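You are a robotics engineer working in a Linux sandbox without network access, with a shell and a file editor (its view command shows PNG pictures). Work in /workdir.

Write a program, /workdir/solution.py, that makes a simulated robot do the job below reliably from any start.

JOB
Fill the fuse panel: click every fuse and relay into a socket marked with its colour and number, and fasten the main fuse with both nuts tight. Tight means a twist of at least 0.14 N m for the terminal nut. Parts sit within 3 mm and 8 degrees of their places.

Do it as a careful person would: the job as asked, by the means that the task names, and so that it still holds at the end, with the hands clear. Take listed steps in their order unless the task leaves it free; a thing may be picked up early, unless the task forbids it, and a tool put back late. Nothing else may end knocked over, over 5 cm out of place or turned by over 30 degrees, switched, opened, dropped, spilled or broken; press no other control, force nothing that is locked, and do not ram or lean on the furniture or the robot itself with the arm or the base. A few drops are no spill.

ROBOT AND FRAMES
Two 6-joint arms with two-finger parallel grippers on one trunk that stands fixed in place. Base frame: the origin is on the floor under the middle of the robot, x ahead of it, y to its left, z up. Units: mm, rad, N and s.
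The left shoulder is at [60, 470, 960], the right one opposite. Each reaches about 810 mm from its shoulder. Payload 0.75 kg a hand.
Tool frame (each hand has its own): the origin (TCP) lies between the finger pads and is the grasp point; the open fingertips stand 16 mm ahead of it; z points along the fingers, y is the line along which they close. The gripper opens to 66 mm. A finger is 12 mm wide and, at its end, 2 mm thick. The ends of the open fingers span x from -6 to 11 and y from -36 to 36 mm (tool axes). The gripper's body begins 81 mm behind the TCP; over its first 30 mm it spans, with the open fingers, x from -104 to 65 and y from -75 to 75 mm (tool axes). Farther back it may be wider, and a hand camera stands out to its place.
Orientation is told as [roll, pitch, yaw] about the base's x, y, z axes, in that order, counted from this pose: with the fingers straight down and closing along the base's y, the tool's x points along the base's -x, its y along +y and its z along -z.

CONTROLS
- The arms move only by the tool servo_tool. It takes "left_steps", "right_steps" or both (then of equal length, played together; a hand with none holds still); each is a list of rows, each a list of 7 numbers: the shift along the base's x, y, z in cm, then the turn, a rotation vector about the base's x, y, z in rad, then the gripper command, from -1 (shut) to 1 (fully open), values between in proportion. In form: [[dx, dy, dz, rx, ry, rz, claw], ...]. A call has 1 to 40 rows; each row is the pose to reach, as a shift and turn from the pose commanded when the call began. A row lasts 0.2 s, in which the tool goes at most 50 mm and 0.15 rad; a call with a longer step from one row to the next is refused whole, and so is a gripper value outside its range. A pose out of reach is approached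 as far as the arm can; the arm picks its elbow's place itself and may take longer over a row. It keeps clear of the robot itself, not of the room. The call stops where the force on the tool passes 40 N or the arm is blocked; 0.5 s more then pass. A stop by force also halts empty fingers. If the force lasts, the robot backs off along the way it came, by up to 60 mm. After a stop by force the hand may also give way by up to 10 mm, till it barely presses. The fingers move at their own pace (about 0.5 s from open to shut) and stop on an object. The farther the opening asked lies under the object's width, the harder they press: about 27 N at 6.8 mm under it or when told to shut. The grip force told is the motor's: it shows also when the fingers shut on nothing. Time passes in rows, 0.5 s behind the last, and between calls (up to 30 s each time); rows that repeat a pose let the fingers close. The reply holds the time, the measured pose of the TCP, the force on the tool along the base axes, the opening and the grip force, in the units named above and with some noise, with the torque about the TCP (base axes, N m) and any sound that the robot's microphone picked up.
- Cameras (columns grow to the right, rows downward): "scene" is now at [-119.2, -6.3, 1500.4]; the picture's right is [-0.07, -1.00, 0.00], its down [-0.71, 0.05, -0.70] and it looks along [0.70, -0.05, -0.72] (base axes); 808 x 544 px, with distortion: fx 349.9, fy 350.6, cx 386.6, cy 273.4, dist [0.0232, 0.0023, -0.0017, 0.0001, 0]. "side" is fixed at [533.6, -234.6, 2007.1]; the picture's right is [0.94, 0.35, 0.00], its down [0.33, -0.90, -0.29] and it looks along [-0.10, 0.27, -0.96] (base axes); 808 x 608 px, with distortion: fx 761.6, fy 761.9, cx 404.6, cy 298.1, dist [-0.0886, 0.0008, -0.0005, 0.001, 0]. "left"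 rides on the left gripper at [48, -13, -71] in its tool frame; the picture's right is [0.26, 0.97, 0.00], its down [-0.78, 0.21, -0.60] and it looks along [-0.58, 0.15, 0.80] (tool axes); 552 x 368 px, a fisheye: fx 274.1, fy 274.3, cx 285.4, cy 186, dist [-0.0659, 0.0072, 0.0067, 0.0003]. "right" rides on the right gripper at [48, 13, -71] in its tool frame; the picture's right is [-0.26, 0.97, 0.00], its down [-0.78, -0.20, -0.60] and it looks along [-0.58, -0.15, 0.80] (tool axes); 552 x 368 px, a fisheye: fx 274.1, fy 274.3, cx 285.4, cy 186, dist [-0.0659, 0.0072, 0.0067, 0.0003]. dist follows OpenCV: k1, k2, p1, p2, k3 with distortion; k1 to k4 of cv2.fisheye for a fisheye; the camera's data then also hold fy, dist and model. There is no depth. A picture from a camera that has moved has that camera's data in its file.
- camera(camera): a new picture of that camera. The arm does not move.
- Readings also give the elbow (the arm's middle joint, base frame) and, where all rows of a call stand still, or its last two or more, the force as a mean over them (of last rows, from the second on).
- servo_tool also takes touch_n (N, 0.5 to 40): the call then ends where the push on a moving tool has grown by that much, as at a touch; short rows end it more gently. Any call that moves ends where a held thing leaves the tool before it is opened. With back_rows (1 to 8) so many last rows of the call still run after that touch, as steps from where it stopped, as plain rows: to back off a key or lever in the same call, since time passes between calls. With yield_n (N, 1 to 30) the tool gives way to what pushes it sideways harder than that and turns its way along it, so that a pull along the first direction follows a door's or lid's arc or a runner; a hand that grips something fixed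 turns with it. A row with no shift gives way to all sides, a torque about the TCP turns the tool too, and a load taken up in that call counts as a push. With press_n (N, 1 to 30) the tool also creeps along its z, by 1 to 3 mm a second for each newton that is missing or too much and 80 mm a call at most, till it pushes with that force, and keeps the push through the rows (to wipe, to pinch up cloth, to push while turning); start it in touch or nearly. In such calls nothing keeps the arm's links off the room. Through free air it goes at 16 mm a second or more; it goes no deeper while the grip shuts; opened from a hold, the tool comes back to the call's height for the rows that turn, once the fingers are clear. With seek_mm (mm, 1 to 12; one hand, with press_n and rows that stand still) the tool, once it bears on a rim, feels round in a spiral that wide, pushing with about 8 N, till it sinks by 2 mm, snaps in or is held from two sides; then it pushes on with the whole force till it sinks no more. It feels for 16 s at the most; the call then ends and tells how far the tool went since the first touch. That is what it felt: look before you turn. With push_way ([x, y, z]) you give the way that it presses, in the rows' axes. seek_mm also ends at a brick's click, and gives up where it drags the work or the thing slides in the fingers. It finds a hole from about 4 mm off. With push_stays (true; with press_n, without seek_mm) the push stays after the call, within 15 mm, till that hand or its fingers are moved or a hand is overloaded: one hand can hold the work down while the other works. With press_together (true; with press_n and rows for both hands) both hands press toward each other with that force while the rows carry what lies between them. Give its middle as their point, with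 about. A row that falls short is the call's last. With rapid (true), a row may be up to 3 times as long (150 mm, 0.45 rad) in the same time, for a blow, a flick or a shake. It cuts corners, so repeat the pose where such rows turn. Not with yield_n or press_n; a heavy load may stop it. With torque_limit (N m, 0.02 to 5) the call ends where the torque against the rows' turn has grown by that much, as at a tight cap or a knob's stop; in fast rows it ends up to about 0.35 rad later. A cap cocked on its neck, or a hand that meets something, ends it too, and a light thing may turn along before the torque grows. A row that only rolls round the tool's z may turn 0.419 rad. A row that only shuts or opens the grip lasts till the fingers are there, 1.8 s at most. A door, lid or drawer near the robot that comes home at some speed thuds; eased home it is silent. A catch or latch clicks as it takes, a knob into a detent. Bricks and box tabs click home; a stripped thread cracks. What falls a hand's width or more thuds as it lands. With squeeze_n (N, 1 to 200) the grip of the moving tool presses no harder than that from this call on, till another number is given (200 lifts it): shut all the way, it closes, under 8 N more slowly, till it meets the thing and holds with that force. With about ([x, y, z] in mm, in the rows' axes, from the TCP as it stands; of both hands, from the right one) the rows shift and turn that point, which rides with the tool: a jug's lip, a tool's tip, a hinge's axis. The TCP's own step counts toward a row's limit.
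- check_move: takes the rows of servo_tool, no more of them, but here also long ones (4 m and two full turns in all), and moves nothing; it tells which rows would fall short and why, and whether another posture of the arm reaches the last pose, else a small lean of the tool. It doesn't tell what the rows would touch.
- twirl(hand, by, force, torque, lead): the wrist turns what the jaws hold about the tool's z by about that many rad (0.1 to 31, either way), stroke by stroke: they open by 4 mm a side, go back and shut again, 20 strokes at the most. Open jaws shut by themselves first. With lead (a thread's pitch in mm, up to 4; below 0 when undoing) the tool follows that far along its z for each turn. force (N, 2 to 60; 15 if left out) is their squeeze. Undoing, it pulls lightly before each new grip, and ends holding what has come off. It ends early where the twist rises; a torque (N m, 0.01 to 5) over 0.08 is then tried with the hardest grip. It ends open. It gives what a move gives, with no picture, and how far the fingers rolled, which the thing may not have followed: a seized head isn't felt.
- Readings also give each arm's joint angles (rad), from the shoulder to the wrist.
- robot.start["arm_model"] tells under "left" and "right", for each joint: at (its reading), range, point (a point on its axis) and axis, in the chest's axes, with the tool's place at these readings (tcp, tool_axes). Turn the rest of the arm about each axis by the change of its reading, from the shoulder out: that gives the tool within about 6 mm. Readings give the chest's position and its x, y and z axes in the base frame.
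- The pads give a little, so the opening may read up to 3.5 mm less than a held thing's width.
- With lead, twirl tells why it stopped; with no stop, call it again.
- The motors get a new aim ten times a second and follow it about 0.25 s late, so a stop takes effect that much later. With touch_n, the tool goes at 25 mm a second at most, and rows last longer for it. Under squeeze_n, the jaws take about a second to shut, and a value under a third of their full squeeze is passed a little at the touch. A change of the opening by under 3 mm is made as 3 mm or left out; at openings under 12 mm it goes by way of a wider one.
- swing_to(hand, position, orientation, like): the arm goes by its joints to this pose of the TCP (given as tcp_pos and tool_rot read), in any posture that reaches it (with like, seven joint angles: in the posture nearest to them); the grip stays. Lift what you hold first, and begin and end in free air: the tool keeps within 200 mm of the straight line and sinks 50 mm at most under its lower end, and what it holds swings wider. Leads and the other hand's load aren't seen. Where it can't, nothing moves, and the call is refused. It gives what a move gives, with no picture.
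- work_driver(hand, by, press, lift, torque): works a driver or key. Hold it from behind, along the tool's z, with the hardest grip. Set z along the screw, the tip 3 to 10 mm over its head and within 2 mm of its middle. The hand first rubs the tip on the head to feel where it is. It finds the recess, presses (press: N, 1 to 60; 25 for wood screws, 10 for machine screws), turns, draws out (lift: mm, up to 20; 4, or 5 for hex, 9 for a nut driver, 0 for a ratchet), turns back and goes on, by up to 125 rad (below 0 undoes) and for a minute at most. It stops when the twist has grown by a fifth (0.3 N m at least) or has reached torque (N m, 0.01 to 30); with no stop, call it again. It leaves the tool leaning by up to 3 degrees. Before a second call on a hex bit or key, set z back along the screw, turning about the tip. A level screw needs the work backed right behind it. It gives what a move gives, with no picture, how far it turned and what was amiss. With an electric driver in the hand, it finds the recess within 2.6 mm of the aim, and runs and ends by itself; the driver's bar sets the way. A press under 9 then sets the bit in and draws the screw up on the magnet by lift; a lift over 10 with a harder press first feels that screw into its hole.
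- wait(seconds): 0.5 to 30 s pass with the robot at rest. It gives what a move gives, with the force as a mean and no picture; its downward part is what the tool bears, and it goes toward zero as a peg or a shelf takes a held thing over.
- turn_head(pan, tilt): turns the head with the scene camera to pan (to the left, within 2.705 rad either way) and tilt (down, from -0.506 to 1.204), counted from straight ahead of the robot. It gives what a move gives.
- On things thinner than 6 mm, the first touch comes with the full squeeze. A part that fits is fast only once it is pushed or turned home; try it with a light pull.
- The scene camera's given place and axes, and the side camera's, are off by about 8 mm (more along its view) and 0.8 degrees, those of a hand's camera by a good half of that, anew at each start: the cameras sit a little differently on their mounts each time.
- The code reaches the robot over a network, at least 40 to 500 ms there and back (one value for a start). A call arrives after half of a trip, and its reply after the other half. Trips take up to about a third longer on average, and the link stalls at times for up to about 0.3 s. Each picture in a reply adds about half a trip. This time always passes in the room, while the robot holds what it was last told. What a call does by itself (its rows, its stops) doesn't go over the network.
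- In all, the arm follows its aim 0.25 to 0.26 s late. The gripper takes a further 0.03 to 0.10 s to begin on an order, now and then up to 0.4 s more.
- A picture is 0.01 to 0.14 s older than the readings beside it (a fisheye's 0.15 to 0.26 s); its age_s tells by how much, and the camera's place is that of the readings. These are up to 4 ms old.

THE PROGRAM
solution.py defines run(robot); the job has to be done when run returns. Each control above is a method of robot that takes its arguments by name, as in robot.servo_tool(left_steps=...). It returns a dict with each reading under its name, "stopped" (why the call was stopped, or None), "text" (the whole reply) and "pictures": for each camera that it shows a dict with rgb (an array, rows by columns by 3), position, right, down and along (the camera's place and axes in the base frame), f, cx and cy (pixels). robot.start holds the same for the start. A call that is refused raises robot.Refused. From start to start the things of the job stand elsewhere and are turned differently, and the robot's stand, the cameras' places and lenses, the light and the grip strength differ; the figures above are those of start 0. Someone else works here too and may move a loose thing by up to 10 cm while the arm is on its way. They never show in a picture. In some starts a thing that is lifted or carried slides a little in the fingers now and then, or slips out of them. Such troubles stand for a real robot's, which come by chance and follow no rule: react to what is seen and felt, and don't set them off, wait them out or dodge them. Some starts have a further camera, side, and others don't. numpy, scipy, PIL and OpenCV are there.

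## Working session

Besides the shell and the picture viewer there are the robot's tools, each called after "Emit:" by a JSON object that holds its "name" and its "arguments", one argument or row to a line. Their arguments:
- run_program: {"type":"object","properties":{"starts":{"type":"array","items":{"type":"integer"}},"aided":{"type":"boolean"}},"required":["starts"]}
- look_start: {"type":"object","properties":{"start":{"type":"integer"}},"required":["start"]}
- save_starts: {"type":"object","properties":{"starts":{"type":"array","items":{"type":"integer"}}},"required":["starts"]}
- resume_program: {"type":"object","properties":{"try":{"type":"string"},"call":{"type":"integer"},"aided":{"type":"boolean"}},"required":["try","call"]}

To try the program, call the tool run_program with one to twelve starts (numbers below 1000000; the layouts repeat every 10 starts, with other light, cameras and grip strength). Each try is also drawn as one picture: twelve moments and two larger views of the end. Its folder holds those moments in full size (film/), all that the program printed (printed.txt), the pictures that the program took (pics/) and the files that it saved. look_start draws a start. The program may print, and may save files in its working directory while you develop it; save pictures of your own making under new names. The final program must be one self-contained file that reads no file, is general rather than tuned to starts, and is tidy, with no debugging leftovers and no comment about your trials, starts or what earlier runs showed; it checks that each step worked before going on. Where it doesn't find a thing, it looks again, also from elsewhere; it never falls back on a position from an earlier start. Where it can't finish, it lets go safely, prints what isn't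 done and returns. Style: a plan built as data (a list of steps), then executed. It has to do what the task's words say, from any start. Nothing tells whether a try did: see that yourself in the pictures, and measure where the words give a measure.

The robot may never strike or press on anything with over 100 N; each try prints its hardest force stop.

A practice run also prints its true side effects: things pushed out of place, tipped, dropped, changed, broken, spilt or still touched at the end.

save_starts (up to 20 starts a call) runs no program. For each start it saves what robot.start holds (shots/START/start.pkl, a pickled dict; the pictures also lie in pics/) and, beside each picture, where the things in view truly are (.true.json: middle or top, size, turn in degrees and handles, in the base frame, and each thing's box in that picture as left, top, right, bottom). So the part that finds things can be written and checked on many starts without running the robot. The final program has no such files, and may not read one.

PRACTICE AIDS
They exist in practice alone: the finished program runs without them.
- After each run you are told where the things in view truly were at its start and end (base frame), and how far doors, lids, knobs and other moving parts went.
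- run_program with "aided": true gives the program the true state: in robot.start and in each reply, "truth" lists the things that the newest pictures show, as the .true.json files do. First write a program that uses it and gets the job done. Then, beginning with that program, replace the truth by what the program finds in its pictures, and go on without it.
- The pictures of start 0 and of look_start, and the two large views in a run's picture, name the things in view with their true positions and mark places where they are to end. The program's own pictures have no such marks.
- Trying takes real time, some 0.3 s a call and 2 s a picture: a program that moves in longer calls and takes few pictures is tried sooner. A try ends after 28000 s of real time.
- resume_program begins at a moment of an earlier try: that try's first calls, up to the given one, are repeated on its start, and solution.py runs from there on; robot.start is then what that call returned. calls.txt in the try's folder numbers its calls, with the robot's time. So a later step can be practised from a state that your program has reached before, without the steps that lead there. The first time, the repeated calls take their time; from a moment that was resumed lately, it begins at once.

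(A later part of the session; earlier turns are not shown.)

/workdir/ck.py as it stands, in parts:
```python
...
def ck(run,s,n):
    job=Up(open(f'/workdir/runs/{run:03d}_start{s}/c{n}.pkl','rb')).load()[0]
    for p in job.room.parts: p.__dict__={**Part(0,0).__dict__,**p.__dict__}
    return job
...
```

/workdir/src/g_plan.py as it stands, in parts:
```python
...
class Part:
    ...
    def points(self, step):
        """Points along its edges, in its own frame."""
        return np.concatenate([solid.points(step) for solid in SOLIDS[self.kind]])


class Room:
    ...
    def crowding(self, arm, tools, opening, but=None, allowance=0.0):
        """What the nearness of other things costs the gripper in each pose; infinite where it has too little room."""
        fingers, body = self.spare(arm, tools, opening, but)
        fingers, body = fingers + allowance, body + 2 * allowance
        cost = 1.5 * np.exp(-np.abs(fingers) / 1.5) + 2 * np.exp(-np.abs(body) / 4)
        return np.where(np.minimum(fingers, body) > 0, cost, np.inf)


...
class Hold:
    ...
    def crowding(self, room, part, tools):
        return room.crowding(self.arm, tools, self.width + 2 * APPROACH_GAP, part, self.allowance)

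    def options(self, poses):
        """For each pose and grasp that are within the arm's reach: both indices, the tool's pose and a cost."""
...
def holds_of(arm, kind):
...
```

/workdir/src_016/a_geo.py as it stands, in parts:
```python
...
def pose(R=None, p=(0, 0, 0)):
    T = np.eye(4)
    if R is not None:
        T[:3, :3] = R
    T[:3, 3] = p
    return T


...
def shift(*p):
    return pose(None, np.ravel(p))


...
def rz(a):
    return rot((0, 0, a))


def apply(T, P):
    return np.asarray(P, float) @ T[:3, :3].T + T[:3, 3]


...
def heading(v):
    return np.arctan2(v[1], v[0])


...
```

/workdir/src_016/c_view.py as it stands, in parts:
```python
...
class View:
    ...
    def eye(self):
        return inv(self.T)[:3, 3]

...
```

```bash
cd /workdir && cat src/a_geo.py src/b_model.py src/d_arm.py
```

```text
import contextlib
import functools
import itertools

import cv2
import numpy as np
from scipy import ndimage
from scipy.optimize import least_squares
from scipy.spatial.transform import Rotation

# ----------------------------------------------------------------------------------------------
# Geometry. Poses are 4 x 4 matrices. "World" is the panel's frame: its origin is the middle of
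# the panel's top, x runs from the blade row to the relay row, z is up. Units: mm, rad, N.
# ----------------------------------------------------------------------------------------------

EX, EY, EZ = np.eye(3)
DOWN = np.diag([-1.0, 1.0, -1.0])
norm = np.linalg.norm


def pose(R=None, p=(0, 0, 0)):
    T = np.eye(4)
    if R is not None:
        T[:3, :3] = R
    T[:3, 3] = p
    return T


def poses(R, p):
    T = np.tile(np.eye(4), (len(R), 1, 1))
    T[:, :3, :3], T[:, :3, 3] = R, p
    return T


def shift(*p):
    return pose(None, np.ravel(p))


def inv(T):
    return pose(T[:3, :3].T, -T[:3, :3].T @ T[:3, 3])


def rot(vector):
    return cv2.Rodrigues(np.asarray(vector, float))[0]


def rotvec(R):
    return Rotation.from_matrix(R[:3, :3]).as_rotvec()


def rx(a):
    return rot((a, 0, 0))


def ry(a):
    return rot((0, a, 0))


def rz(a):
    return rot((0, 0, a))


def apply(T, P):
    return np.asarray(P, float) @ T[:3, :3].T + T[:3, 3]


def apply_each(T, P):
    """The points in each of a stack of poses."""
    return P @ np.swapaxes(T[:, :3, :3], 1, 2) + T[:, None, :3, 3]


def twist(x):
    return pose(rot(x[3:6]), x[:3])


def untwist(T):
    return np.r_[T[:3, 3], rotvec(T)]


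def adjoint(T):
    """Takes a small motion (shift, turn) from a frame to the frame that this one has the pose T in."""
    R = T[:3, :3]
    return np.block([[R, np.cross(T[:3, 3], R.T).T], [0 * R, R]])


def blend(A, B, t):
    return pose(A[:3, :3] @ rot(t * rotvec(A[:3, :3].T @ B[:3, :3])), A[:3, 3] * (1 - t) + B[:3, 3] * t)


def unit(v):
    return np.asarray(v, float) / (norm(v, axis=-1, keepdims=True) + 1e-12)


def wrap(a, period=2 * np.pi):
    return (a + period / 2) % period - period / 2


def heading(v):
    return np.arctan2(v[1], v[0])


def nearest_rotation(M):
    u, _, vt = np.linalg.svd(np.asarray(M, float))
    return u @ vt


def first(items):
    return items[0]


def leaning(azimuth, lean, camera_low=True):
    """Tool axes for fingers that point down, tipped by `lean` so that the wrist lies toward `azimuth`."""
    return rz(azimuth + np.pi) @ ry(-lean) @ rz(0 if camera_low else np.pi) @ DOWN


class Trouble(Exception):
    """A step did not come off; the text says what was seen or felt."""


class OutOfReach(Trouble):
    """A part cannot be got at as things stand."""


# ----------------------------------------------------------------------------------------------
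# Dimensions of the panel, the parts and the gripper.
# ----------------------------------------------------------------------------------------------

BENCH = -30.0
HOLDER_TOP = -11.0
# The two wooden holders: size of the top, and middles of the slots in it.
HOLDERS = (((210.0, 112.0), [(x, y) for x in (35.8, -20.2, -76.2) for y in (40, 0, -40) if (x, y) != (35.8, -40)]),
           ((210.0, 134.0), []))

# Size of each body. A part's own frame has its origin under the middle of the body, as it is fitted.
BODY = {"blade": (29.0, 9.0, 21.5), "cartridge": (15.0, 12.0, 28.0), "relay": (26.0, 22.0, 24.0),
        "main": (17.0, 25.0, 14.0), "nut": (18.0, 18.0, 14.0)}
PINS = {"blade": 12.5, "cartridge": 0.0, "relay": 12.0, "main": 0.0, "nut": 0.0}
SUNK = {"cartridge": 14.0, "relay": 12.0}        # how deep they stand in the tray
POCKET = {"blade": 7.0, "cartridge": 11.0, "relay": 3.0}

# Kind, socket middle and label middle.
SOCKETS = ([("blade", (-47.6, 105.25 - 29 * i), (-72.0, 105.3 - 29 * i)) for i in range(8)]
           + [("cartridge", (7.25, 107.7 - 29 * i), (-11.2, 107.7 - 29 * i)) for i in range(5)]
           + [("relay", (59.15, 84.7 - 54 * i), (36.17, 84.65 - 54 * i)) for i in range(4)])
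LABELS = [(*label, 15.1, 24.1) for _, _, label in SOCKETS] + [(-14.7, -73.0, 9.1, 44.1)]
STUDS = np.array([(5.1, -48.1), (5.1, -98.1)])
STUD_TOP, COLLAR_TOP = 20.0, 5.0
MAIN_HOME = pose(rz(np.pi / 2), (*STUDS.mean(0), 3.0))
NUT_START, NUT_SEAT = 12.8, 7.0             # height of a nut where its thread takes, and where it is down
TIGHT = 0.16                                # N m

# Sections of a finger along the tool's z: z, x from, x to, y from, y to (y outward from the tip's face).
FINGER = np.array([(16, -2.5, 7.5, 0.0, 1.7), (-20, -15.7, 15.0, 3.7, 17.3), (-40, -23.0, 20.0, 5.8, 25.0),
                   (-47, -26.0, 29.0, 6.0, 27.0), (-60, -29.0, 31.0, 6.0, 28.0), (-81, -21.0, 23.0, 6.0, 28.0)])
FINGERTIP = np.array([2.5, 0.0, 16.0])
FULL_OPENING = 66.0


def lines(spec):
    """Turns (from, to, outward, count) into an array of (point, tangent, outward) along edges."""
    out = []
    for a, b, outward, count in spec:
        a, b = np.array(a, float), np.array(b, float)
        out += [[a + (b - a) * (i + 0.5) / count, unit(b - a), outward] for i in range(count)]
    return np.array(out, float).reshape(-1, 3, 3)


def moved(T, edges):
    return np.stack([apply(T, edges[:, 0]), edges[:, 1] @ T[:3, :3].T, edges[:, 2] @ T[:3, :3].T], 1)


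def rectangle(x, y, length, width, sign=1):
    spec = []
    for s in (-1, 1):
        u, v = x + s * length / 2, y + s * width / 2
        spec.append(((u, y - 0.4 * width, 0), (u, y + 0.4 * width, 0), (s * sign, 0, 0), max(2, round(width / 4))))
        spec.append(((x - 0.4 * length, v, 0), (x + 0.4 * length, v, 0), (0, s * sign, 0), max(2, round(length / 4))))
    return lines(spec)


def circle(x, y, z, radius, count):
    """Edge points of a level circle; a negative radius makes it a hole."""
    a = np.arange(count) * 2 * np.pi / count
    out = np.c_[np.cos(a), np.sin(a), 0 * a]
    return np.stack([(x, y, z) + radius * out, np.cross(EZ, out), out], 1)


LABEL_EDGES = np.concatenate([rectangle(*label) for label in LABELS])
SOCKET_EDGES = [rectangle(*middle, BODY[kind][0] + 0.55, BODY[kind][1] + 0.55, -1) for kind, middle, _ in SOCKETS]


def finger_edges(opening):
    """The straight edges of both fingers that outline them for the hand's camera."""
    spec = []
    for s in (-1, 1):
        y = s * (opening / 2 + 0.05)
        near, far = np.array([7.43, y, 16.0]), np.array([-2.41, y, 16.0])
        outer = near + s * 1.6 * EY
        back, front = np.array([-0.366, s * 0.104, -1]), np.array([0.205, s * 0.433, -1])
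        spec += [(far + 2 * back, far + 50 * back, (0, -s, 0), 14),
                 (outer + 2 * front, outer + 30 * front, (0, s, 0.3), 12),
                 (near - 2 * EX, far + 1.5 * EX, (0, -s, 0), 6)]
    return lines(spec)


def finger_points(opening, heights, across=2):
    """Points on the outline of the fingers: array of (finger, height, point, xyz)."""
    x0, x1, y0, y1 = (np.interp(-heights, -FINGER[:, 0], FINGER[:, k])[:, None] for k in range(1, 5))
    t = np.linspace(0, 1, across)
    u, v = np.r_[t, t, 0, 1], np.r_[0 * t, 0 * t + 1, 0.5, 0.5]
    x, y = x0 + (x1 - x0) * u, opening / 2 + y0 + (y1 - y0) * v
    return np.array([np.stack([x, s * y, heights[:, None] + 0 * x], -1) for s in (-1, 1)])


# ----------------------------------------------------------------------------------------------
# One arm: kinematics, self-calibration, and moves that make up for sag and friction.
# ----------------------------------------------------------------------------------------------

JOINTS = [0, 1, 3, 4, 5, 6]
MAX_REACH = 592.0
SOFTNESS = np.array([0.006, 0.005, 0.004, 0.017, 0.017, 0.055])     # how the joints give, rad per N m


class Kinematics:
    """Waist, shoulder, elbow and a roll-pitch-roll wrist; all angles are zero with the arm straight up."""

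    def __init__(self, model, chest):
        points, tip = np.array(model["point"])[JOINTS] + chest, np.array(model["tcp"]) + chest
        self.shoulder = points[1]
        self.links = norm(np.diff([points[1], points[2], points[4], tip], axis=0), axis=1)
        q = self.inverse(pose(nearest_rotation(np.array(model["tool_axes"]).T), tip))
        sign = np.sign((self.jacobian(q)[3:].T * np.array(model["axis"])[JOINTS]).sum(1))
        zero = np.array(model["at"])[JOINTS] - sign * q
        self.limits = np.sort((np.array(model["range"])[JOINTS] - zero[:, None]) * sign[:, None], 1)

    def chain(self, q):
        R, p, axes, points = np.eye(3), self.shoulder, [], []
        for angle, axis, length in zip(q, (EZ, EY, EY, EZ, EY, EZ), (0, self.links[0], 0, self.links[1], 0, self.links[2])):
            axes.append(R @ axis)
            points.append(p)
            R = R @ rot(axis * angle)
            p = p + R[:, 2] * length
        return pose(R, p), np.array(axes), np.array(points)

    def forward(self, q):
        return self.chain(q)[0]

    def jacobian(self, q):
        T, axes, points = self.chain(q)
        return np.vstack([np.cross(axes, T[:3, 3] - points).T, axes.T])

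    def levers(self, q):
        """How the fingertips move with each joint, m per rad."""
        T, axes, points = self.chain(q)
        return np.cross(axes, apply(T, FINGERTIP) - points).T / 1000

    def wrist(self, T):
        return T[..., :3, 3] - T[..., :3, 2] * self.links[2] - self.shoulder

    def inverse(self, T):
        """Joint angles for a pose, or for each of a stack of poses."""
        (x, y, z), (a, b) = np.moveaxis(self.wrist(T), -1, 0), self.links[:2]
        waist = np.arctan2(y, x)
        elbow = np.arccos(np.clip((x * x + y * y + z * z - a * a - b * b) / (2 * a * b), -1, 1))
        lift = np.arctan2(np.hypot(x, y), z) - np.arctan2(b * np.sin(elbow), a + b * np.cos(elbow))
        forearm = Rotation.from_euler("ZY", np.stack([waist, lift + elbow], -1)).as_matrix()
        M = np.swapaxes(forearm, -1, -2) @ T[..., :3, :3]
        return np.stack([waist, lift, elbow, np.arctan2(M[..., 1, 2], M[..., 0, 2]),
                         np.arccos(np.clip(M[..., 2, 2], -1, 1)), np.arctan2(M[..., 2, 1], -M[..., 2, 0])], -1)

    def reach(self, q):
        a, b = self.links[:2]
        return np.sqrt(a * a + b * b + 2 * a * b * np.cos(np.maximum(q[..., 2], 0)))

    def weight(self, q):
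        """Rough torque of the arm's own weight on each joint, N m."""
        T, axes, points = self.chain(q)
        masses = ((2, (points[1] + points[2]) / 2, 0.8), (3, (points[2] + points[4]) / 2, 0.75),
                  (6, apply(T, (-15, 0, -115)), 0.9))
        torque = np.zeros(6)
        for carried_by, middle, mass in masses:
            torque[:carried_by] += (axes * np.cross(middle - points, -9.81e-3 * mass * EZ)).sum(1)[:carried_by]
        return torque


class Arm:
    def __init__(self, robot, side):
        self.robot, self.side = robot, side
        self.sign = 1 if side == "left" else -1
        self.clicked = False                # a click has been heard since this was last cleared
        start = robot.start
        self.kin = Kinematics(start["arm_model"][side], np.array(start["chest position"]))
        self.note(start)
        self.given_mount = inv(self.read) @ View(start["pictures"][side]).given
        self.command, self.claw = self.read, 1.0
        self.rest = pose(DOWN, (380, 500 * self.sign, 1020))
        self.base = np.eye(4)               # the panel in the robot's base frame, as this arm has it
        self.offsets = np.zeros(6)          # true joint angles less those that are read
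        self.hand = np.eye(4)               # the true tool frame in that of the arm's model
        self.mount = self.given_mount       # the camera in the tool's frame
        self.local = np.eye(4)              # what the latest picture adds to the calibration, in the world
        self.sightings, self.finger_fit = [], None
        self.neutral = None                 # the panel's grey in this hand's camera
        self.load = None                    # the part in the hand
        self.bearing = 0.0                  # the force with which the fingertips are to push down
        self.lags = []
        self.sag = np.array([0, 0.002, 0.004, 0.01, 0.01, 0.01])
        self.band = np.array([0.004, 0.013, 0.008, 0.003, 0.003, 0.005])
        self.bias = np.zeros(6)

    # -- readings

    def note(self, reply):
        self.reply = reply
        R = Rotation.from_euler("xyz", reply[self.side + "_tool_rot"]).as_matrix() @ DOWN
        self.read = pose(R, reply[self.side + "_tcp_pos"])
        self.opening = reply[self.side + "_opening"]
        self.clicked |= "snap" in str(reply.get("heard", ""))

    @property
    def q(self):
        return self.kin.inverse(self.read)

    @property
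    def shoulder(self):
        return apply(inv(self.base), self.kin.shoulder)

    def tool_at(self, q):
        return self.local @ inv(self.base) @ self.kin.forward(q + self.offsets) @ self.hand

    @property
    def tool(self):
        return self.tool_at(self.q)

    def place(self, q, tool):
        """Takes in where a picture shows the tool to be at these joint angles."""
        self.local = np.eye(4)
        self.local = tool @ inv(self.tool_at(q))

    def joints_for(self, T):
        return self.kin.inverse(self.base @ inv(self.local) @ T @ inv(self.hand)) - self.offsets

    def slack(self, T):
        """How far a pose lies inside the arm's reach and joint ranges, in mm or their like."""
        q = self.joints_for(T)
        stretch = np.maximum(self.kin.reach(q), norm(self.kin.wrist(self.base @ T), axis=-1) - 4)
        ranges = np.minimum(q - self.kin.limits[:, 0], self.kin.limits[:, 1] - q).min(-1) - 0.08
        return np.min([MAX_REACH - stretch, 150 * ranges, 150 * (q[..., 4] - 0.3), stretch - 230], 0)

    # -- pictures

    def look(self):
        view = View(self.robot.camera(camera=self.side)["pictures"][self.side])
        self.read = view.given @ inv(self.given_mount)
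        view.q, view.opening, view.bare, view.neutral = self.q, self.opening, view.hidden, self.neutral
        self.locate(view)
        return view

    def locate(self, view):
        """Gives a picture its pose in the world and masks the fingers in it."""
        view.tool, view.mount = self.tool_at(view.q), self.mount
        view.T = inv(view.tool @ self.mount)
        view.hidden = view.bare.copy()
        for finger in apply(inv(self.mount), finger_points(view.opening, FINGER[:, 0])[:, :, :4]):
            for a, b in zip(finger, finger[1:]):
                view.hidden |= view.cover(np.r_[a, b])

    def calibrate(self, base_guess):
        """Panel pose, joint offsets, hand and camera mount from all sightings of the panel and of the fingers."""
        prior = 1 / np.r_[40, 40, 30, 0.004, 0.004, 0.15, [0.035] * 6, [1.3] * 3, [0.004] * 3, [5.0] * 3, [0.008] * 3]
        self.local, one = np.eye(4), np.eye(6)
        for _ in range(6):
            now = np.r_[untwist(inv(base_guess) @ self.base), self.offsets, untwist(self.hand),
                        untwist(self.mount @ inv(self.given_mount))]
            blocks = []
            for q, camera, root in self.sightings:
                tool, J = self.tool_at(q), self.kin.jacobian(q + self.offsets)
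                J = np.kron(np.eye(2), (self.base @ tool)[:3, :3].T) @ J
                blocks.append(root @ np.c_[-adjoint(inv(tool)), J, one, one, untwist(inv(tool) @ camera @ inv(self.mount))])
            if self.finger_fit:
                seen, root = self.finger_fit
                blocks.append(root @ np.c_[np.zeros((6, 18)), one, untwist(seen @ inv(self.mount))])
            rows = np.concatenate([block / (1 + block[:, -1] @ block[:, -1] / 12) ** 0.25 for block in blocks])
            step = np.linalg.lstsq(np.r_[rows[:, :-1], np.diag(prior)], np.r_[rows[:, -1], -prior * now], rcond=None)[0]
            self.base, self.offsets = self.base @ twist(step[:6]), self.offsets + step[6:12]
            self.hand, self.mount = self.hand @ twist(step[12:18]), twist(step[18:]) @ self.mount
        return np.sqrt(np.mean(rows[:, -1] ** 2))

    # -- moves

    def play(self, commands, opening=None, **options):
        """Sends commanded poses (base frame) as rows; returns why the arm stopped, or None."""
        if opening is not None:
            self.claw = float(np.clip(2 * opening / FULL_OPENING - 1, -1, 1))
        for first in range(0, len(commands), 40):
            batch = commands[first:first + 40]
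            rows = [[*(T[:3, 3] - self.command[:3, 3]) / 10, *rotvec(T[:3, :3] @ self.command[:3, :3].T), self.claw]
                    for T in batch]
            reply = self.robot.servo_tool(**{self.side + "_steps": [[float(v) for v in row] for row in rows]}, **options)
            self.command = batch[-1]
            self.note(reply)
            if reply["stopped"]:
                self.command = self.read
                return reply["stopped"]
        return None

    def anchor(self):
        """Makes the commanded pose a known one that holds the arm where it is."""
        self.bearing = 0.0
        command = self.kin.forward(self.q + self.lead(self.q, 0))
        angles = Rotation.from_matrix(command[:3, :3] @ DOWN).as_euler("xyz")
        self.note(self.robot.swing_to(hand=self.side, position=command[:3, 3].tolist(), orientation=angles.tolist(),
                                      like=self.reply[self.side + "_joint angles"]))
        self.command = command

    def lead(self, q, way):
        """By how much the command has to lead each joint that moves that way."""
        return self.bias - self.sag * self.kin.weight(q) + self.band * way - self.bearing * SOFTNESS * self.kin.levers(q)[2]

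    def learn(self, way):
        """Refits sag and friction to the lag of those joints that have just moved a clear way."""
        q = self.q
        self.lags = self.lags[-60:] + [(self.kin.weight(q), way, self.kin.inverse(self.command) - q)]
        weight, ways, lag = (np.array(column) for column in zip(*self.lags))
        for j in range(6):
            use = ways[:, j] != 0
            A = np.c_[np.ones(use.sum()), -weight[use, j], ways[use, j]] / 0.003
            prior = np.diag([1 / 0.004, 1 / (0.003 if j < 3 else 0.02), 1 / 0.003])
            guess = prior @ (0, 0.002, (0.004, 0.013, 0.008, 0.003, 0.003, 0.005)[j])
            fit = np.linalg.lstsq(np.r_[A, prior], np.r_[lag[use, j] / 0.003, guess], rcond=None)[0]
            self.bias[j], self.sag[j], self.band[j] = fit[0], fit[1], max(fit[2], 0.001)

    def follow(self, path, speed, opening=None):
        """Runs through joint angles (as read) at `speed` mm a row, leading each joint by its sag and friction."""
        path = np.array([self.q] + list(path))
        tools = [self.kin.forward(q) for q in path]
        cost = [max(norm(B[:3, 3] - A[:3, 3]) / speed, norm(rotvec(inv(A) @ B)) / min(0.13, speed / 200), 1e-6)
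                for A, B in zip(tools, tools[1:])]
        along = np.r_[0, np.cumsum(cost)]
        marks = np.linspace(0, along[-1], int(np.ceil(along[-1])) + 1)[1:]
        if along[-1] > 1.5:
            marks = np.r_[marks[:-1], along[-1] - 0.3, along[-1]]
        lag = self.kin.inverse(self.command) - path[0]
        previous, run, commands = path[0], np.zeros(6), []
        for mark in marks:
            q = np.array([np.interp(mark, along, column) for column in path.T])
            run = np.where((q - previous) * run < 0, 0, run) + q - previous
            lag = lag + self.lead(q, 0) - self.lead(previous, 0)
            lag = lag + np.clip(self.lead(q, np.sign(run)) - lag, -6 * np.abs(q - previous), 6 * np.abs(q - previous))
            commands.append(self.kin.forward(q + lag))
            previous = q
        stopped = self.play(self.spaced(commands), opening)
        if stopped:
            self.anchor()
            raise Trouble(f"the {self.side} arm was stopped: {stopped}")
        return np.sign(run) * (np.abs(run) > 0.03)

    def spaced(self, commands):
        """Adds rows where a step would be longer than allowed."""
        out, last = [], self.command
        for T in commands:
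            count = int(np.ceil(max(norm(T[:3, 3] - last[:3, 3]) / 48, norm(rotvec(inv(last) @ T)) / 0.145, 1e-9)))
            out += [blend(last, T, (i + 1) / count) for i in range(count)]
            last = T
        return out

    def line(self, A, B):
        count = int(max(norm(B[:3, 3] - A[:3, 3]) / 12, norm(rotvec(inv(A) @ B)) / 0.08)) + 1
        return [self.joints_for(blend(A, B, (i + 1) / count)) for i in range(count)]

    def glide(self, T, speed, opening=None):
        """Moves the tool along a straight line to a world pose."""
        self.follow(self.line(self.tool, T), speed, opening)

    def arc(self, a, b):
        count = int(np.abs(b - a).max() / 0.03) + 1
        return [a + (b - a) * (i + 1) / count for i in range(count)]

    def bear_down(self, T, force):
        """Aims at a pose, and as far beyond it as the joints give when the fingertips push straight down."""
        q, self.bearing = self.joints_for(T), force
        start, end = self.kin.inverse(self.command), q + self.lead(q, -np.tanh(20 * self.kin.levers(q)[2]))
        shares = np.minimum(1, np.arange(1, force / 3 + 5) / (force / 3 + 2))
        if self.play(self.spaced([self.kin.forward(start + share * (end - start)) for share in shares])):
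            self.anchor()

    def seek(self, force, width):
        """Feels for a hole and pushes into it, the command going askew just as the joints give."""
        levers = self.kin.levers(self.q)
        way = -unit(levers @ (SOFTNESS * levers[2]))
        self.play([self.command] * 3, press_n=float(-force * way[2]), push_way=way.tolist(), seek_mm=width)

    def grip(self, opening):
        if self.play([self.command] * 2, opening):
            self.anchor()
```

```bash
cd /workdir && cat src/i_move.py src/k_job.py; cat t64.py t61.py ck.py t27.py
```

```text
# ----------------------------------------------------------------------------------------------
# Getting about over the bench, and places to look from.
# ----------------------------------------------------------------------------------------------

def raised(arm, T, points, floor):
    """The pose lifted till these points of the hand are above `floor`, and drawn in as far as the reach demands."""
    lifted = shift(0, 0, max(0.0, floor - apply(T, points)[:, 2].min())) @ T
    inward = unit((arm.shoulder - T[:3, 3]) * (1, 1, 0))
    tries = np.array([shift(inward * d) @ lifted for d in range(0, 80, 2)])
    return tries[np.argmax(np.minimum(arm.slack(tries), min(0.0, arm.slack(T))))]


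def travel(arm, room, T, opening=None):
    """Goes up, across by the joints and down to a pose, no higher than the things on the way demand."""
    arm.local, load = np.eye(4), arm.load
    points = np.concatenate([hand_points(arm, width) for width in (arm.opening, opening or arm.opening)])
    if load:
        points = np.r_[points, apply(load.H, load.points(6))]
    for floor in (room.unseen + 14, 28, 40, 55, 80, 120):
        A, B = (raised(arm, end, points, max(floor, room.unseen + 14)) for end in (arm.tool, T))
        across = arm.arc(arm.joints_for(A), arm.joints_for(B))
        P = apply_each(np.array([arm.tool_at(q) for q in across]), points)
        if room.gaps(P, load).min() > 12 and P[..., 2].min() > room.unseen + 6:
            break
    arm.learn(arm.follow(arm.line(arm.tool, A) + across + arm.line(B, T), 28 if load else 38, opening))


def vantages(arm, room, target, distance):
    """Tool poses that put the target in the clear half of the hand camera's picture, and what each costs."""
    toward, ray = heading(arm.shoulder - target), unit(arm.mount[:3, 2] + (0.25, 0, 0.1))
    R = np.array([leaning(toward + swing, lean, low) for swing in np.arange(-1.2, 1.3, 0.3)
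                  for lean in np.arange(0.05, 1.2, 0.15) for low in (True, False)])
    scales = np.array([1.0, 1.2, 1.5, 1.9])
    T = np.concatenate([poses(R, target - R @ (arm.mount[:3, 3] + distance * scale * ray)) for scale in scales])
    cost = np.repeat(2 * np.log(scales), len(R)) + 4 * (1 + (T[:, :3, :3] @ ray)[:, 2])
    P = apply_each(T, hand_points(arm, FULL_OPENING))
    free = (P[..., 2].min(1) > room.unseen + 15) & (room.gaps(P, most=21).min(1) > 20)
    ok = free & (arm.slack(T) > 8) & (np.abs(arm.joints_for(T)[:, 3]) < 2)
    return T[ok], cost[ok]


def vantage(arm, room, target, distance, unlike=()):
    """A handy pose to look at the target from, its camera away from the given places if that can be."""
    T, cost = vantages(arm, room, np.asarray(target, float), distance)
    if not len(T):
        return None, np.inf
    cost = cost + 0.12 * np.abs(arm.joints_for(T) - arm.q).max(1)
    for eye in unlike:
        cost = cost + 2 * np.exp(-norm((T @ arm.mount)[:, :3, 3] - eye, axis=1) / 50)
    return T[cost.argmin()], cost.min()


# ----------------------------------------------------------------------------------------------
# The job: looking.
# ----------------------------------------------------------------------------------------------

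class Eyes:
    """Keeps the picture of the bench up to date."""

    def __init__(self, robot):
        self.robot = robot
        self.arms = [Arm(robot, "left"), Arm(robot, "right")]
        self.room = Room()
        self.panel_guess = None             # the panel's pose as the scene camera has it
        self.busy = None                    # the arm that is over the bench
        self.views = []                     # the pictures of the latest search

    def withdraw(self, arm):
        travel(arm, self.room, inv(arm.base) @ arm.rest, None if arm.load else FULL_OPENING)

    def use(self, arm):
        """Sends the other arm back to its resting place."""
        if self.busy not in (None, arm):
            self.withdraw(self.busy)
        self.busy = arm

    def spot_panel(self):
        for pan, tilt in ((None, None), (0.15, 0.85), (-0.3, 0.85), (0.5, 0.85)):
            if pan is not None:
                self.robot.turn_head(pan=pan, tilt=tilt)
            score, T = find_panel(View(self.robot.camera(camera="scene")["pictures"]["scene"]))
            if score > 0.45:
                return T
        raise Trouble("the panel is not to be seen")

    def find_panel(self):
        for arm in self.arms:
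            arm.anchor()
            arm.learn(arm.follow(arm.arc(arm.q, arm.joints_for(arm.rest)), 38, FULL_OPENING))
        self.panel_guess = self.spot_panel()
        for arm in self.arms:
            arm.base = self.panel_guess

    def follow_panel(self, M):
        """Moves the world with the panel, whose pose has become M; what stands beside the panel stays behind."""
        B = pose(rz(heading(M[:3, 0])), M[:3, 3] * (1, 1, 0))
        self.panel_guess = self.panel_guess @ B
        for arm in self.arms:
            arm.base = arm.base @ B
        for view in self.views:
            view.T = view.T @ B
        self.room.area, *self.room.holders = (solid.at(inv(B)) for solid in [self.room.area, *self.room.holders])
        for part in self.room.parts:
            if part.T is not None and self.room.height(part.middle) < -1:
                part.T = inv(B) @ part.T

    def recheck_panel(self, arm):
        """Looks at the panel from above; if it is not where it was, finds it again from afar."""
        for afar in (False, True):
            if afar:
                self.withdraw(arm)
                self.follow_panel(inv(self.panel_guess) @ self.spot_panel())
            travel(arm, self.room, vantage(arm, self.room, (0, 0, 0), 170)[0])
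            if self.look(arm).placed:
                return
        raise Trouble("the panel is not to be made out")

    def approach(self, arm, T, opening):
        """Goes to a pose over the panel, and makes sure that the panel is where it is thought to be."""
        self.use(arm)
        for _ in range(2):
            travel(arm, self.room, T, opening)
            if self.look(arm).placed:
                return
            self.recheck_panel(arm)
        raise Trouble("the panel is not to be made out from close by")

    def calibrate(self, side):
        """Looks at the panel in postures as unlike each other as can be, till the arm knows where its hand is."""
        arm = self.arms[side == "right"]
        self.use(arm)
        views = []
        while len(arm.sightings) < 9 and len(views) < 16:
            count = len(arm.sightings)
            target = np.array([25 * np.cos(2.4 * len(views)), 20 * arm.sign + 45 * np.sin(2.4 * len(views)), 0])
            T, cost = vantages(arm, self.room, target, 160 if count < 4 else 135)
            q = arm.joints_for(T) * (6, 4, 3, 1.5, 1.5, 0.5)
            if views:
                known = np.array([view.q for view in views]) * (6, 4, 3, 1.5, 1.5, 0.5)
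                cost = 0.35 * cost - norm(q[:, None] - known, axis=2).min(1)
            travel(arm, self.room, T[cost.argmin()], (FULL_OPENING, 16.0)[len(views) % 2])
            views.append(arm.look())
            near, turn = (14, 0.04) if count == 0 else (5, 0.025) if count < 4 else (2, 0.01)
            fit = fit_panel(arm, views[-1], [near] * 3 + [turn] * 3, wide=True)
            if fit.support > 0.5 and fit.good > 80:
                record_sighting(arm, views[-1], fit)
                arm.calibrate(self.panel_guess)
        if len(arm.sightings) < 6:
            raise Trouble(f"the {side} camera does not make out the panel")
        fit_fingers(arm, views)
        arm.calibrate(self.panel_guess)
        for view in views:
            arm.locate(view)
        arm.neutral = panel_grey(views)
        for view in views:
            view.neutral = arm.neutral
        self.views += views

    def read_labels(self):
        """Reads what belongs in each socket; that is also the list of the parts to look for."""
        self.room.labels, self.views = read_labels(self.views), []
        self.room.parts = [Part(kind, colour) for (kind, _, _), colour in zip(SOCKETS, self.room.labels)]
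        self.room.parts += [Part("main", "black"), Part("nut", "brass"), Part("nut", "brass")]

    def look(self, arm):
        """Takes a picture and sets it, and the hand's pose, right by the panel if that shows."""
        view = arm.look()
        if arm.load:
            arm.load.T = view.tool @ arm.load.H
        solids = self.room.solids()[2:]
        fit = fit_panel(arm, view, [1.5] * 3 + [0.006] * 3, solids)
        if fit.seen > 35 and fit.support < 0.6:
            wide = fit_panel(arm, view, [6] * 3 + [0.03] * 3, solids, wide=True)
            fit = wide if wide.good > 1.3 * fit.good else fit
        view.placed = fit.good > 30 and fit.support > (0.55 if fit.good > 60 else 0.85)
        view.misplaced = fit.seen > 150 and fit.support < 0.35
        if view.placed:
            tool = twist(untwist(view.tool @ inv(fit.X)))
            arm.place(view.q, tool)
            if self.room.unseen and fit.good > 60 and len(arm.sightings) < 30:
                record_sighting(arm, view, fit)
                arm.calibrate(self.panel_guess)
            elif fit.good > 60 and norm((inv(arm.local) @ tool - tool)[:2, 3]) > (3 if fit.good > 150 else 6):
                self.follow_panel(inv(arm.local))
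            arm.place(view.q, tool)
            arm.locate(view)
        return view

    def scan(self, arm, P, times=2, distance=190.0):
        """Takes pictures till each of these points of the bench has shown in `times` of them, or cannot."""
        eyes, counts = [], np.zeros(len(P))
        while (counts < times).any():
            wanting = P[counts < times]
            nearest = wanting[np.argmin(arm.sign * wanting[:, 1] + 0.3 * np.abs(wanting[:, 0]))]
            T, _ = vantage(arm, self.room, wanting[norm(wanting - nearest, axis=1) < 130].mean(0), distance, eyes)
            gained = np.zeros(len(P), bool)
            if T is not None:
                self.use(arm)
                travel(arm, self.room, T, FULL_OPENING)
                self.views.append(self.look(arm))
                eyes.append(self.views[-1].eye)
                gained = shows(self.views[-1], P, self.room.supports()[1:])
            counts += gained
            counts[~gained & (norm(P - nearest, axis=1) < 45)] += 1

    def survey(self, middle=(0, 0), radius=np.inf, distance=190.0):
        """Looks over the bench round a place, each arm on its side."""
        P = apply(self.room.area.T, ground(np.arange(-160, 161, 20), np.arange(-400, 401, 20), 0)).reshape(-1, 3)
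        P[:, 2] = self.room.height(P) + 9
        P = P[norm(P[:, :2] - middle[:2], axis=1) < radius]
        self.views, split = [], 0 if radius > 200 else -1000 * np.sign(middle[1] + 40)
        for arm in sorted(self.arms, key=lambda arm: arm is not self.busy):
            self.scan(arm, P[arm.sign * (P[:, 1] - split) > 0], 2, distance)

    def find_parts(self):
        for distance in (190, 150):
            self.survey(distance=distance)
            self.take_stock([part for part in self.room.parts if part.T is None], LIKELY)
            if len(self.room.holders) == 2 and all(part.T is not None for part in self.room.parts):
                break
        self.room.unseen = 0.0

    def check_holders(self):
        """Finds the holders or sets their places right; what stands on a holder goes with it."""
        room = self.room
        for sign in (1, -1):
            old = next((holder for holder in room.holders if holder.T[1, 3] * sign > 0), None)
            new, fit = fit_holder(old, self.views, [room.panel]) if old else (None, None)
            if old is None or (fit.seen > 300 and fit.support < 0.28):
                new = find_holder(self.views, sign, room)
            elif fit.good < 100:
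                new = None
            if new and old:
                M = min((new.T @ pose(rz(turn)) @ inv(old.T) for turn in (0, np.pi)), key=lambda M: -M[0, 0])
                for part in self.loose():
                    if part.T is not None and old.distance(part.middle * (1, 1, 0) + BENCH * EZ) < 1:
                        part.T = M @ part.T
            if new:
                room.holders = [holder for holder in room.holders if holder is not old] + [new]

    def loose(self):
        return [part for part in self.room.parts if part.home is None and part.H is None]

    def take_stock(self, wanted, least):
        """Brings the places of things up to date. A wanted part must show; another is kept unless it shows elsewhere."""
        self.check_holders()
        unsure = {}
        for part in sorted(self.loose(), key=lambda part: list(SOLIDS).index(part.kind)):
            views = [] if part.T is None else self.views_of(part)
            if part.T is None or ((views or part in wanted) and not self.track(part, views)):
                unsure[part], part.T = part.T, None
        for part in unsure:
            detect(part, self.views, self.room, SURE, thorough=False)
        for part, T in unsure.items():
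            if part.T is None and part in wanted:
                detect(part, self.views, self.room, least)
        for part, T in unsure.items():
            if part.T is None and part not in wanted and T is not None:
                part.T = T if self.room.vacant((T @ SOLIDS[part.kind][0].T)[:3, 3], part) else None

    def views_of(self, part):
        """The three nearest pictures in which most of the part shows."""
        P, solids = apply(part.T, part.points(6)), self.room.solids(part)
        clear = [view for view in self.views if shows(view, P[P[:, 2] > part.middle[2]], solids).mean() > 0.7]
        return sorted(clear, key=lambda view: norm(view.eye - part.middle))[:3]

    def track(self, part, views, scale=1.0, least=0.55):
        """Refines the pose of a part that rests; False if the pictures do not bear it out."""
        doubt = np.multiply(LEVEL_DOUBT, (scale, scale, 1.3, 1, 1, scale))
        if not part.level:
            doubt[2:5] = 2 * scale, 0.05 * scale, 0.05 * scale
        T, fit = fit_part(part.kind, part.T, views, self.room.solids(part), shift(part.middle), doubt)
        if fit.good > least * (fit.seen + 5):
            part.T = T
        return part.T is T

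    def find(self, part, near):
        """Looks for a part that may not be where it was thought to be, farther and farther round that place."""
        for radius, distance, least in ((45, 130, 0.82), (130, 170, 0.82), (np.inf, 190, 0.82), (np.inf, 150, LIKELY)):
            self.survey(near, radius, distance)
            self.take_stock([part], least)
            if part.T is not None:
                return
        raise Trouble(f"the {part.name} is not to be found")


from ck import *
job=ck(16,33,301); room=job.room; arm=job.arms[0]; arm.local=np.eye(4)
p=[p for p in room.parts if p.name=='yellow blade' and p.home is None][0]
for dyaw in (0,-10,15):
  t=time.time(); print('dyaw',dyaw,'x=',list(range(100,181,10)))
  for y in range(100,301,20):
    row=[]
    for x in range(100,181,10):
        T=shift(x,y,0)@pose(rz(np.radians(dyaw)))@shift(-p.middle*(1,1,0))@p.T; P=apply(T,p.points(5))
        if min(s.distance(P).min() for s in room.solids(p)[1:])<1: row.append('  # '); continue
        g=[99]
        for hold in holds_of(arm,p.kind):
            _,_,reached,cost=hold.options(T[None]); g+=list(cost+hold.crowding(room,p,reached))
        row.append('  . ' if min(g)>50 else '%4.1f'%min(g))
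    print(y,' '.join(row))
  print(time.time()-t)
from ck import *
for n in (301,706):
  for op in (12,66):
    job=ck(16,33,n); room=job.room; arm=job.arms[0]; arm.local=np.eye(4)
    p=[p for p in room.parts if p.name=='yellow blade' and p.home is None][0]
    t=time.time(); c,T,w,_=plan_drag(room,arm,p,op)
    print(n,op,round(c,1),round(time.time()-t),'s',end=' ')
    if T is None: print(); continue
    print(tdesc(T),'ytilt%.0f'%np.degrees(np.arcsin(T[2,1])),w.round(),'sl',arm.slack(T).round(),'spot',(apply(T,finger_points(op,FINGER[:1,0]).reshape(-1,3))[apply(T,finger_points(op,FINGER[:1,0]).reshape(-1,3))[:,2].argmin()]-p.middle).round())
    pts=hand_points(arm,op); o=[]
    for s in (0,.25,.5,1):
        g=room.gaps(apply(shift(s*w)@T,pts),p,20.); k=g.argmin(); o+=[float(g[k].round(1)),pts[k].round().astype(int).tolist()]
    print('   ',*o)
  print(route(room,job.arms,p,alike('blade',socket_pose(1)))[1])
from dev import *
_G=globals()
class Up(pickle.Unpickler):
    def persistent_load(s,p): return None if p=='robot' else _G[p[2:]]
def ck(run,s,n):
    job=Up(open(f'/workdir/runs/{run:03d}_start{s}/c{n}.pkl','rb')).load()[0]
    for p in job.room.parts: p.__dict__={**Part(0,0).__dict__,**p.__dict__}
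    return job
def tdesc(T): return 'lean%.0f%s az%.0f'%(np.degrees(np.arccos(np.clip(-T[2,2],-1,1))),'h' if T[2,0]>0 else 'l',np.degrees(heading(-T[:3,2])))
from t20 import *
def desc(l):
    o=l.arm.side[0].upper()+str(l.width)
    for P in (l.source,l.target):
        T=P@l.G; o+=' %d%s'%(np.degrees(np.arccos(-T[2,2])),'h' if T[2,0]>0 else 'l')
    return o+('' if l.last else ' @%d,%d'%tuple(l.target[:2,3]))
order=[7,6,5,4,3,2,1,0,16,15,14,13,12,11,10,9,8]
if __name__=='__main__':
 for s in map(int,sys.argv[1:]):
    D,S,room=full(s); arms=list(D['arms'].values()); out=[]; t=time.time()
    for a in arms: a.local=np.eye(4)
    jobs=[(SOCKETS[i][0],room.labels[i],shift(*SOCKETS[i][1],-POCKET[SOCKETS[i][0]]),i) for i in order]+[('main','black',MAIN_HOME,'m')]+[('nut','brass',shift(*st,13),'n') for st in STUDS]
    for kind,col,goal,i in jobs:
        c=[(route(room,arms,p,alike(kind,goal)),p) for p in room.parts if p.kind==kind and p.colour==col and p.home is None]
        (legs,cost),p=min(c,key=lambda x:x[0][1])
        if legs is None or cost>(16 if kind=='blade' else 11) or len(legs)>2: out.append(f'{i}:{cost:.0f} '+(' > '.join(desc(l) for l in legs) if legs else 'NONE'))
        else: pass
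        for n in range(3):
            if legs is not None: break
            t1=time.time(); c,T,w=plan_drag(room,arms[0],p); out.append(f'drag {p.middle.round()} {c:.1f} '+('' if T is None else f'{w.round()} lean{np.degrees(np.arccos(-T[2,2])):.0f} sl{arms[0].slack(T):.0f} {time.time()-t1:.0f}s'))
            if T is None: break
            p.T=shift(w)@p.T; legs,cost=route(room,arms,p,alike(kind,goal)); out.append(f'{cost:.0f} '+(' > '.join(desc(l) for l in legs) if legs else 'NONE'))
        p.T=p.home=goal
    print(s,round(time.time()-t),'s; '+'; '.join(out))
    for n in [p for p in room.parts if p.kind=='nut']:
        a,G,az,op=plan_strokes(room,arms,n); print('  nut',n.T[1,3],a.side,round(np.arccos(-G[2,2]),2),'h' if G[2,0]>0 else 'l',len(az),op)
```

```bash
cd /workdir && cat src/h_look.py | sed -n 1,140p; cat > t65.py <<'E'
from ck import *
job=ck(16,33,301); room=job.room; arm=job.arms[0]; arm.local=np.eye(4)
p=[p for p in room.parts if p.name=='yellow blade' and p.home is None][0]
print(p.T.round(2), arm.shoulder, [(h.T[:3,3].round(),np.degrees(heading(h.T[:3,0])).round()) for h in room.holders])
for (x,y) in ((126,71),(135,80),(135,100),(135,120),(135,140),(135,160)):
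    row=[]
    for dyaw in range(-90,91,10):
        T=shift(x,y,0)@pose(rz(np.radians(dyaw)))@shift(-p.middle*(1,1,0))@p.T; P=apply(T,p.points(5))
        g=[99]
        for hold in holds_of(arm,p.kind):
            _,_,reached,cost=hold.options(T[None]); g+=list(cost+hold.crowding(room,p,reached))
        row.append('  . ' if min(g)>50 else '%4.1f'%min(g))
    print(x,y,' '.join(row))
E
python t65.py
```

```text
# ----------------------------------------------------------------------------------------------
# Finding and measuring things in the hand cameras' pictures.
# ----------------------------------------------------------------------------------------------

# Ranges of hue (degrees), saturation and brightness, with the panel's grey taken as neutral and of brightness 1.
ANY = (-999, 999)
COLOURS = {
    "red": ((-8, 14), (0.42, 9), (0.6, 99)), "orange": ((18, 38), (0.61, 9), (1.1, 99)),
    "yellow": ((46, 70), (0.47, 9), (1.0, 99)), "green": ((95, 165), (0.22, 9), (0.6, 99)),
    "blue": ((195, 240), (0.28, 9), (0.7, 99)), "pink": ((-60, -4), (0.15, 0.56), (0.9, 99)),
    "white": (ANY, (-1, 0.2), (1.7, 99)), "black": (ANY, (-1, 0.28), (-1, 1.25)),
    "brass": ((35, 48), (0.6, 9), (0.7, 99)), "copper": ((14, 27), (0.55, 9), (0.6, 2.4)),
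    "metal": (ANY, (-1, 0.27), (0.7, 99)), "ink": (ANY, (-1, 0.35), (-1, 99)),
}
BLEACHED = {"orange": ((18, 44), (0.46, 9), (1.7, 99)), "yellow": ((47, 75), (0.22, 9), (1.7, 99)),
            "pink": ((-60, 2), (0.06, 0.56), (1.7, 99)), "green": ((85, 165), (0.14, 9), (1.5, 99))}
# Hue and saturation of the labels that bear a light number, and of those that bear a dark one.
LIGHT_INK = {"green": (130, 0.34), "blue": (215, 0.39), "red": (5, 0.49), "black": (0, 0)}
DARK_INK = {"yellow": (53, 0.53), "orange": (31, 0.53), "pink": (335, 0.23), "white": (0, 0)}
LEVEL_DOUBT, LEANING_DOUBT = (2.5, 2.5, 0.8, 0.005, 0.005, 0.07), (2.5, 2.5, 3.0, 0.12, 0.12, 0.08)
HELD_DOUBT, SLID_DOUBT = (2, 0.2, 3, 0.006, 0.008, 0.008), (3, 0.4, 3, 0.02, 0.12, 0.03)
SURE, LIKELY = 0.92, 0.75                   # merits of a pose
NUT_DOUBT = (0.7, 0.7, 1.2, 0.02, 0.02, 0.001)
TRIM = {"blade": "metal", "relay": "metal", "main": "copper"}


def seen_values(views, images, P, solids=()):
    """For each picture, the values of an image made from it at these points; NaN where a point does not show."""
    values = np.array([sample(image, view.pixels(P)) for view, image in zip(views, images)])
    values[~np.array([shows(view, P, solids) for view in views])] = np.nan
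    return values


def panel_grey(views):
    """A grey as bright as the panel's top, with the tint that the light gives to the main fuse's white label."""
    images = [view.rgb for view in views]
    panel = seen_values(views, images, ground((-28, 22, 78), range(-20, 111, 10), 0))
    label = seen_values(views, images, ground(np.linspace(-3.5, 3.5, 8), np.linspace(-20, 20, 40), 0) + (*LABELS[-1][:2], 0))
    white = label[label.max(-1) < 240].mean(0) * (0.99, 1, 1.04)
    return np.float32(white / white.mean() * np.nanmedian(panel.mean(-1)))


def likeness(view, colour):
    """How well each pixel has this colour, from 0 to 1. A bright patch that stands out may be bleached by glare."""
    if colour not in view.likeness:
        rgb = cv2.GaussianBlur(view.rgb, (0, 0), 0.7) / view.neutral
        hsv = cv2.cvtColor(rgb, cv2.COLOR_RGB2HSV)
        hsv[..., 0] = (hsv[..., 0] + 70) % 360 - 70
        hsv[..., 1] *= np.minimum(hsv[..., 2] / 0.75, 1)

        def within(ranges):
            low, high = np.array(ranges, np.float32).T
            return np.clip(0.5 + (np.minimum(hsv - low, high - hsv) / np.float32([4, 0.06, 0.3])).min(2), 0, 1)
        match = within(COLOURS[colour])
        if colour in BLEACHED:
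            tint = 255 * rgb / (rgb.sum(2, keepdims=True) + 0.01)
            around = cv2.resize(cv2.medianBlur(np.uint8(tint[::3, ::3]), 41), tint.shape[1::-1])
            match = np.maximum(match, np.minimum(within(BLEACHED[colour]), norm(tint - around, axis=2) / 8 - 1))
        view.likeness[colour] = np.uint8(255 * match)
    return view.likeness[colour] / np.float32(255)


def chroma(hue, saturation):
    return saturation * np.exp(1j * np.radians(hue))


def read_labels(views):
    """The colour of each socket's label: by whether its number is light or dark, and by its tint where not clipped."""
    patch = ground(np.linspace(-5.5, 5.5, 16), np.linspace(-9.5, 9.5, 26), 0)
    images, neutrals = [view.rgb for view in views], np.array([view.neutral for view in views])[:, None, None]
    colours = []
    for _, _, label in SOCKETS:
        raw = seen_values(views, images, patch + (*label, 0))
        rgb = raw / neutrals
        tint = chroma(*cv2.cvtColor(rgb[raw.max(-1) < 240].mean(0)[None, None], cv2.COLOR_RGB2HSV)[0, 0, :2])
        grey, margin = rgb.mean(-1), np.abs(patch[..., 1]) > 7.5
        ink = np.nanmedian(grey[:, np.abs(patch[..., 1]) < 5.5].mean(1) / grey[:, margin].mean(1))
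        choices = LIGHT_INK if ink > 1 else DARK_INK
        colours.append(min(choices, key=lambda colour: abs(tint - chroma(*choices[colour]))))
    return colours


def find_holder(views, sign, room):
    """The wooden holder on one side of the panel: a rectangle with clear edges that is redder than the bench."""
    xs, ys = np.arange(-170, 230, 2.0), np.arange(-200, 200, 2.0) + 270 * sign
    P, others = ground(xs, ys, HOLDER_TOP), [room.panel]
    values = seen_values(views, [np.log(cv2.GaussianBlur(view.rgb + 5, (0, 0), 1) / view.neutral) for view in views], P, others)
    values[:, room.area.distance(P) > 25] = np.nan
    if np.isfinite(values).any(0).mean() < 0.15:
        return None
    top = np.take_along_axis(np.sort(values, 0), np.isfinite(values).sum(0)[None] // 2, 0)[0]
    redness = top[..., 0] - top[..., 1]
    bench, wood = np.nanpercentile(redness, (40, 90))
    red = np.nan_to_num(np.clip(4 * (redness - bench) / (wood - bench) - 2, -1, 1), nan=-0.5).astype(np.float32)
    slopes = np.nan_to_num(np.stack(np.gradient(top, axis=(0, 1)), -1))
    groove = np.clip(ndimage.black_tophat(np.nan_to_num(top[..., 0]), 4) / 0.35, 0, 1)
    mean = lambda image, kernel: blurred(image, kernel / kernel.sum())
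    best = (0.0, None, None)
    for size, slots, yaw in [(*holder, yaw) for holder in HOLDERS for yaw in np.radians(range(0, 360 if holder[1] else 180, 2))]:
        Q = (ground(*[np.arange(-62, 63) * 2.0] * 2, 0) @ rz(yaw))[..., :2]
        depth = np.divide(size, 2) - np.abs(Q)
        scores = mean(red, depth.min(2) > 0)
        scores += mean(groove, np.any([(np.abs(Q - slot) < (12, 1.3)).all(2) for slot in slots], 0)) if slots else 0.4
        if scores.max() + 1.5 > best[0]:
            for k in (0, 1):
                side = np.clip(1 - np.abs(depth[..., k]) / 2.5, 0, 1) * (depth[..., 1 - k] > 0)
                scores += mean(np.minimum(norm(slopes @ rz(yaw)[:2, k], axis=2) / 0.15, 1), side)
        i, j = np.unravel_index(scores.argmax(), scores.shape)
        if scores[i, j] > best[0]:
            best = (scores[i, j], size, pose(rz(yaw), P[i, j]))
    score, size, T = best
    if score < 1.6:
        return None
    return fit_holder(Solid((-size[0] / 2, -size[1] / 2, BENCH - HOLDER_TOP), (size[0] / 2, size[1] / 2, 0), T=T), views, others)[0]


def fit_holder(holder, views, others):
    """The holder with the outline of its top laid on the pictures, and the fit."""
    T, edges, sights = holder.T @ shift(0, 0, holder.half[2]), rectangle(0, 0, *2 * holder.half[:2]), []
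    for view in views:
        visible = shows(view, apply(T, edges[:, 0]), others)
        sights.append((view, view.colour(0.8), view.T @ T, edges[visible]))
    fit = align(sights, (2.5, 2.5, 0.01, 1e-4, 1e-4, 0.02), reaches=(7, 5, 3, 2, 2), floor=0.2)
    return holder.at(T @ fit.X @ inv(T)), fit


def fit_part(kind, T, views, solids, frame, sigma):
    """Fits a part's pose to pictures; `sigma` bounds the correction along and about the axes of `frame`."""
    images, F = [view.colour() for view in views], inv(frame) @ T

    def sights(X):
        now, found = frame @ X @ F, []
        for view, image in zip(views, images):
            edges = part_edges(kind, apply(inv(now), view.eye))
            P = apply(now, edges[:, 0])
            edges = edges[in_sight(view.eye, P, solids) & past_fingers(view, P)]
            found += [(view, image, view.T @ frame, moved(F, edges))] if len(edges) else []
        return found

    expected = sights(np.eye(4))
[[  0.82  -0.     0.57 119.9 ]
 [  0.57  -0.    -0.82  80.5 ]
 [  0.     1.    -0.   -24.62]
 [  0.     0.     0.     1.  ]] [-509.90354781  440.52746472  129.8149664 ] [(array([  4., 215., -21.]), np.float64(-0.0)), (array([  -6., -239.,  -21.]), np.float64(177.0))]
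126 71   .    .    .    .    .    .    .    .    .    .    .    .    .    .    .    .    .    .    . 
135 80   .    .    .    .    .    .    .    .    .    .    .    .    .    .    .    .    .    .    . 
135 100   .    .    .    .    .    .    .    .    .    .    .    .    .    .    .    .    .    .    . 
135 120   .    .    .    .    .    .    .    .    .    .    .    .    .    .    .    .    .    .    . 
135 140   .   5.5  4.6   .    .    .    .    .    .   6.0  3.7  3.0  5.6   .    .    .    .    .   6.2
135 160   .    .   5.4  4.7  4.7  7.1   .    .    .    .    .   2.4  2.2  3.4  4.9   .    .    .    . 
```

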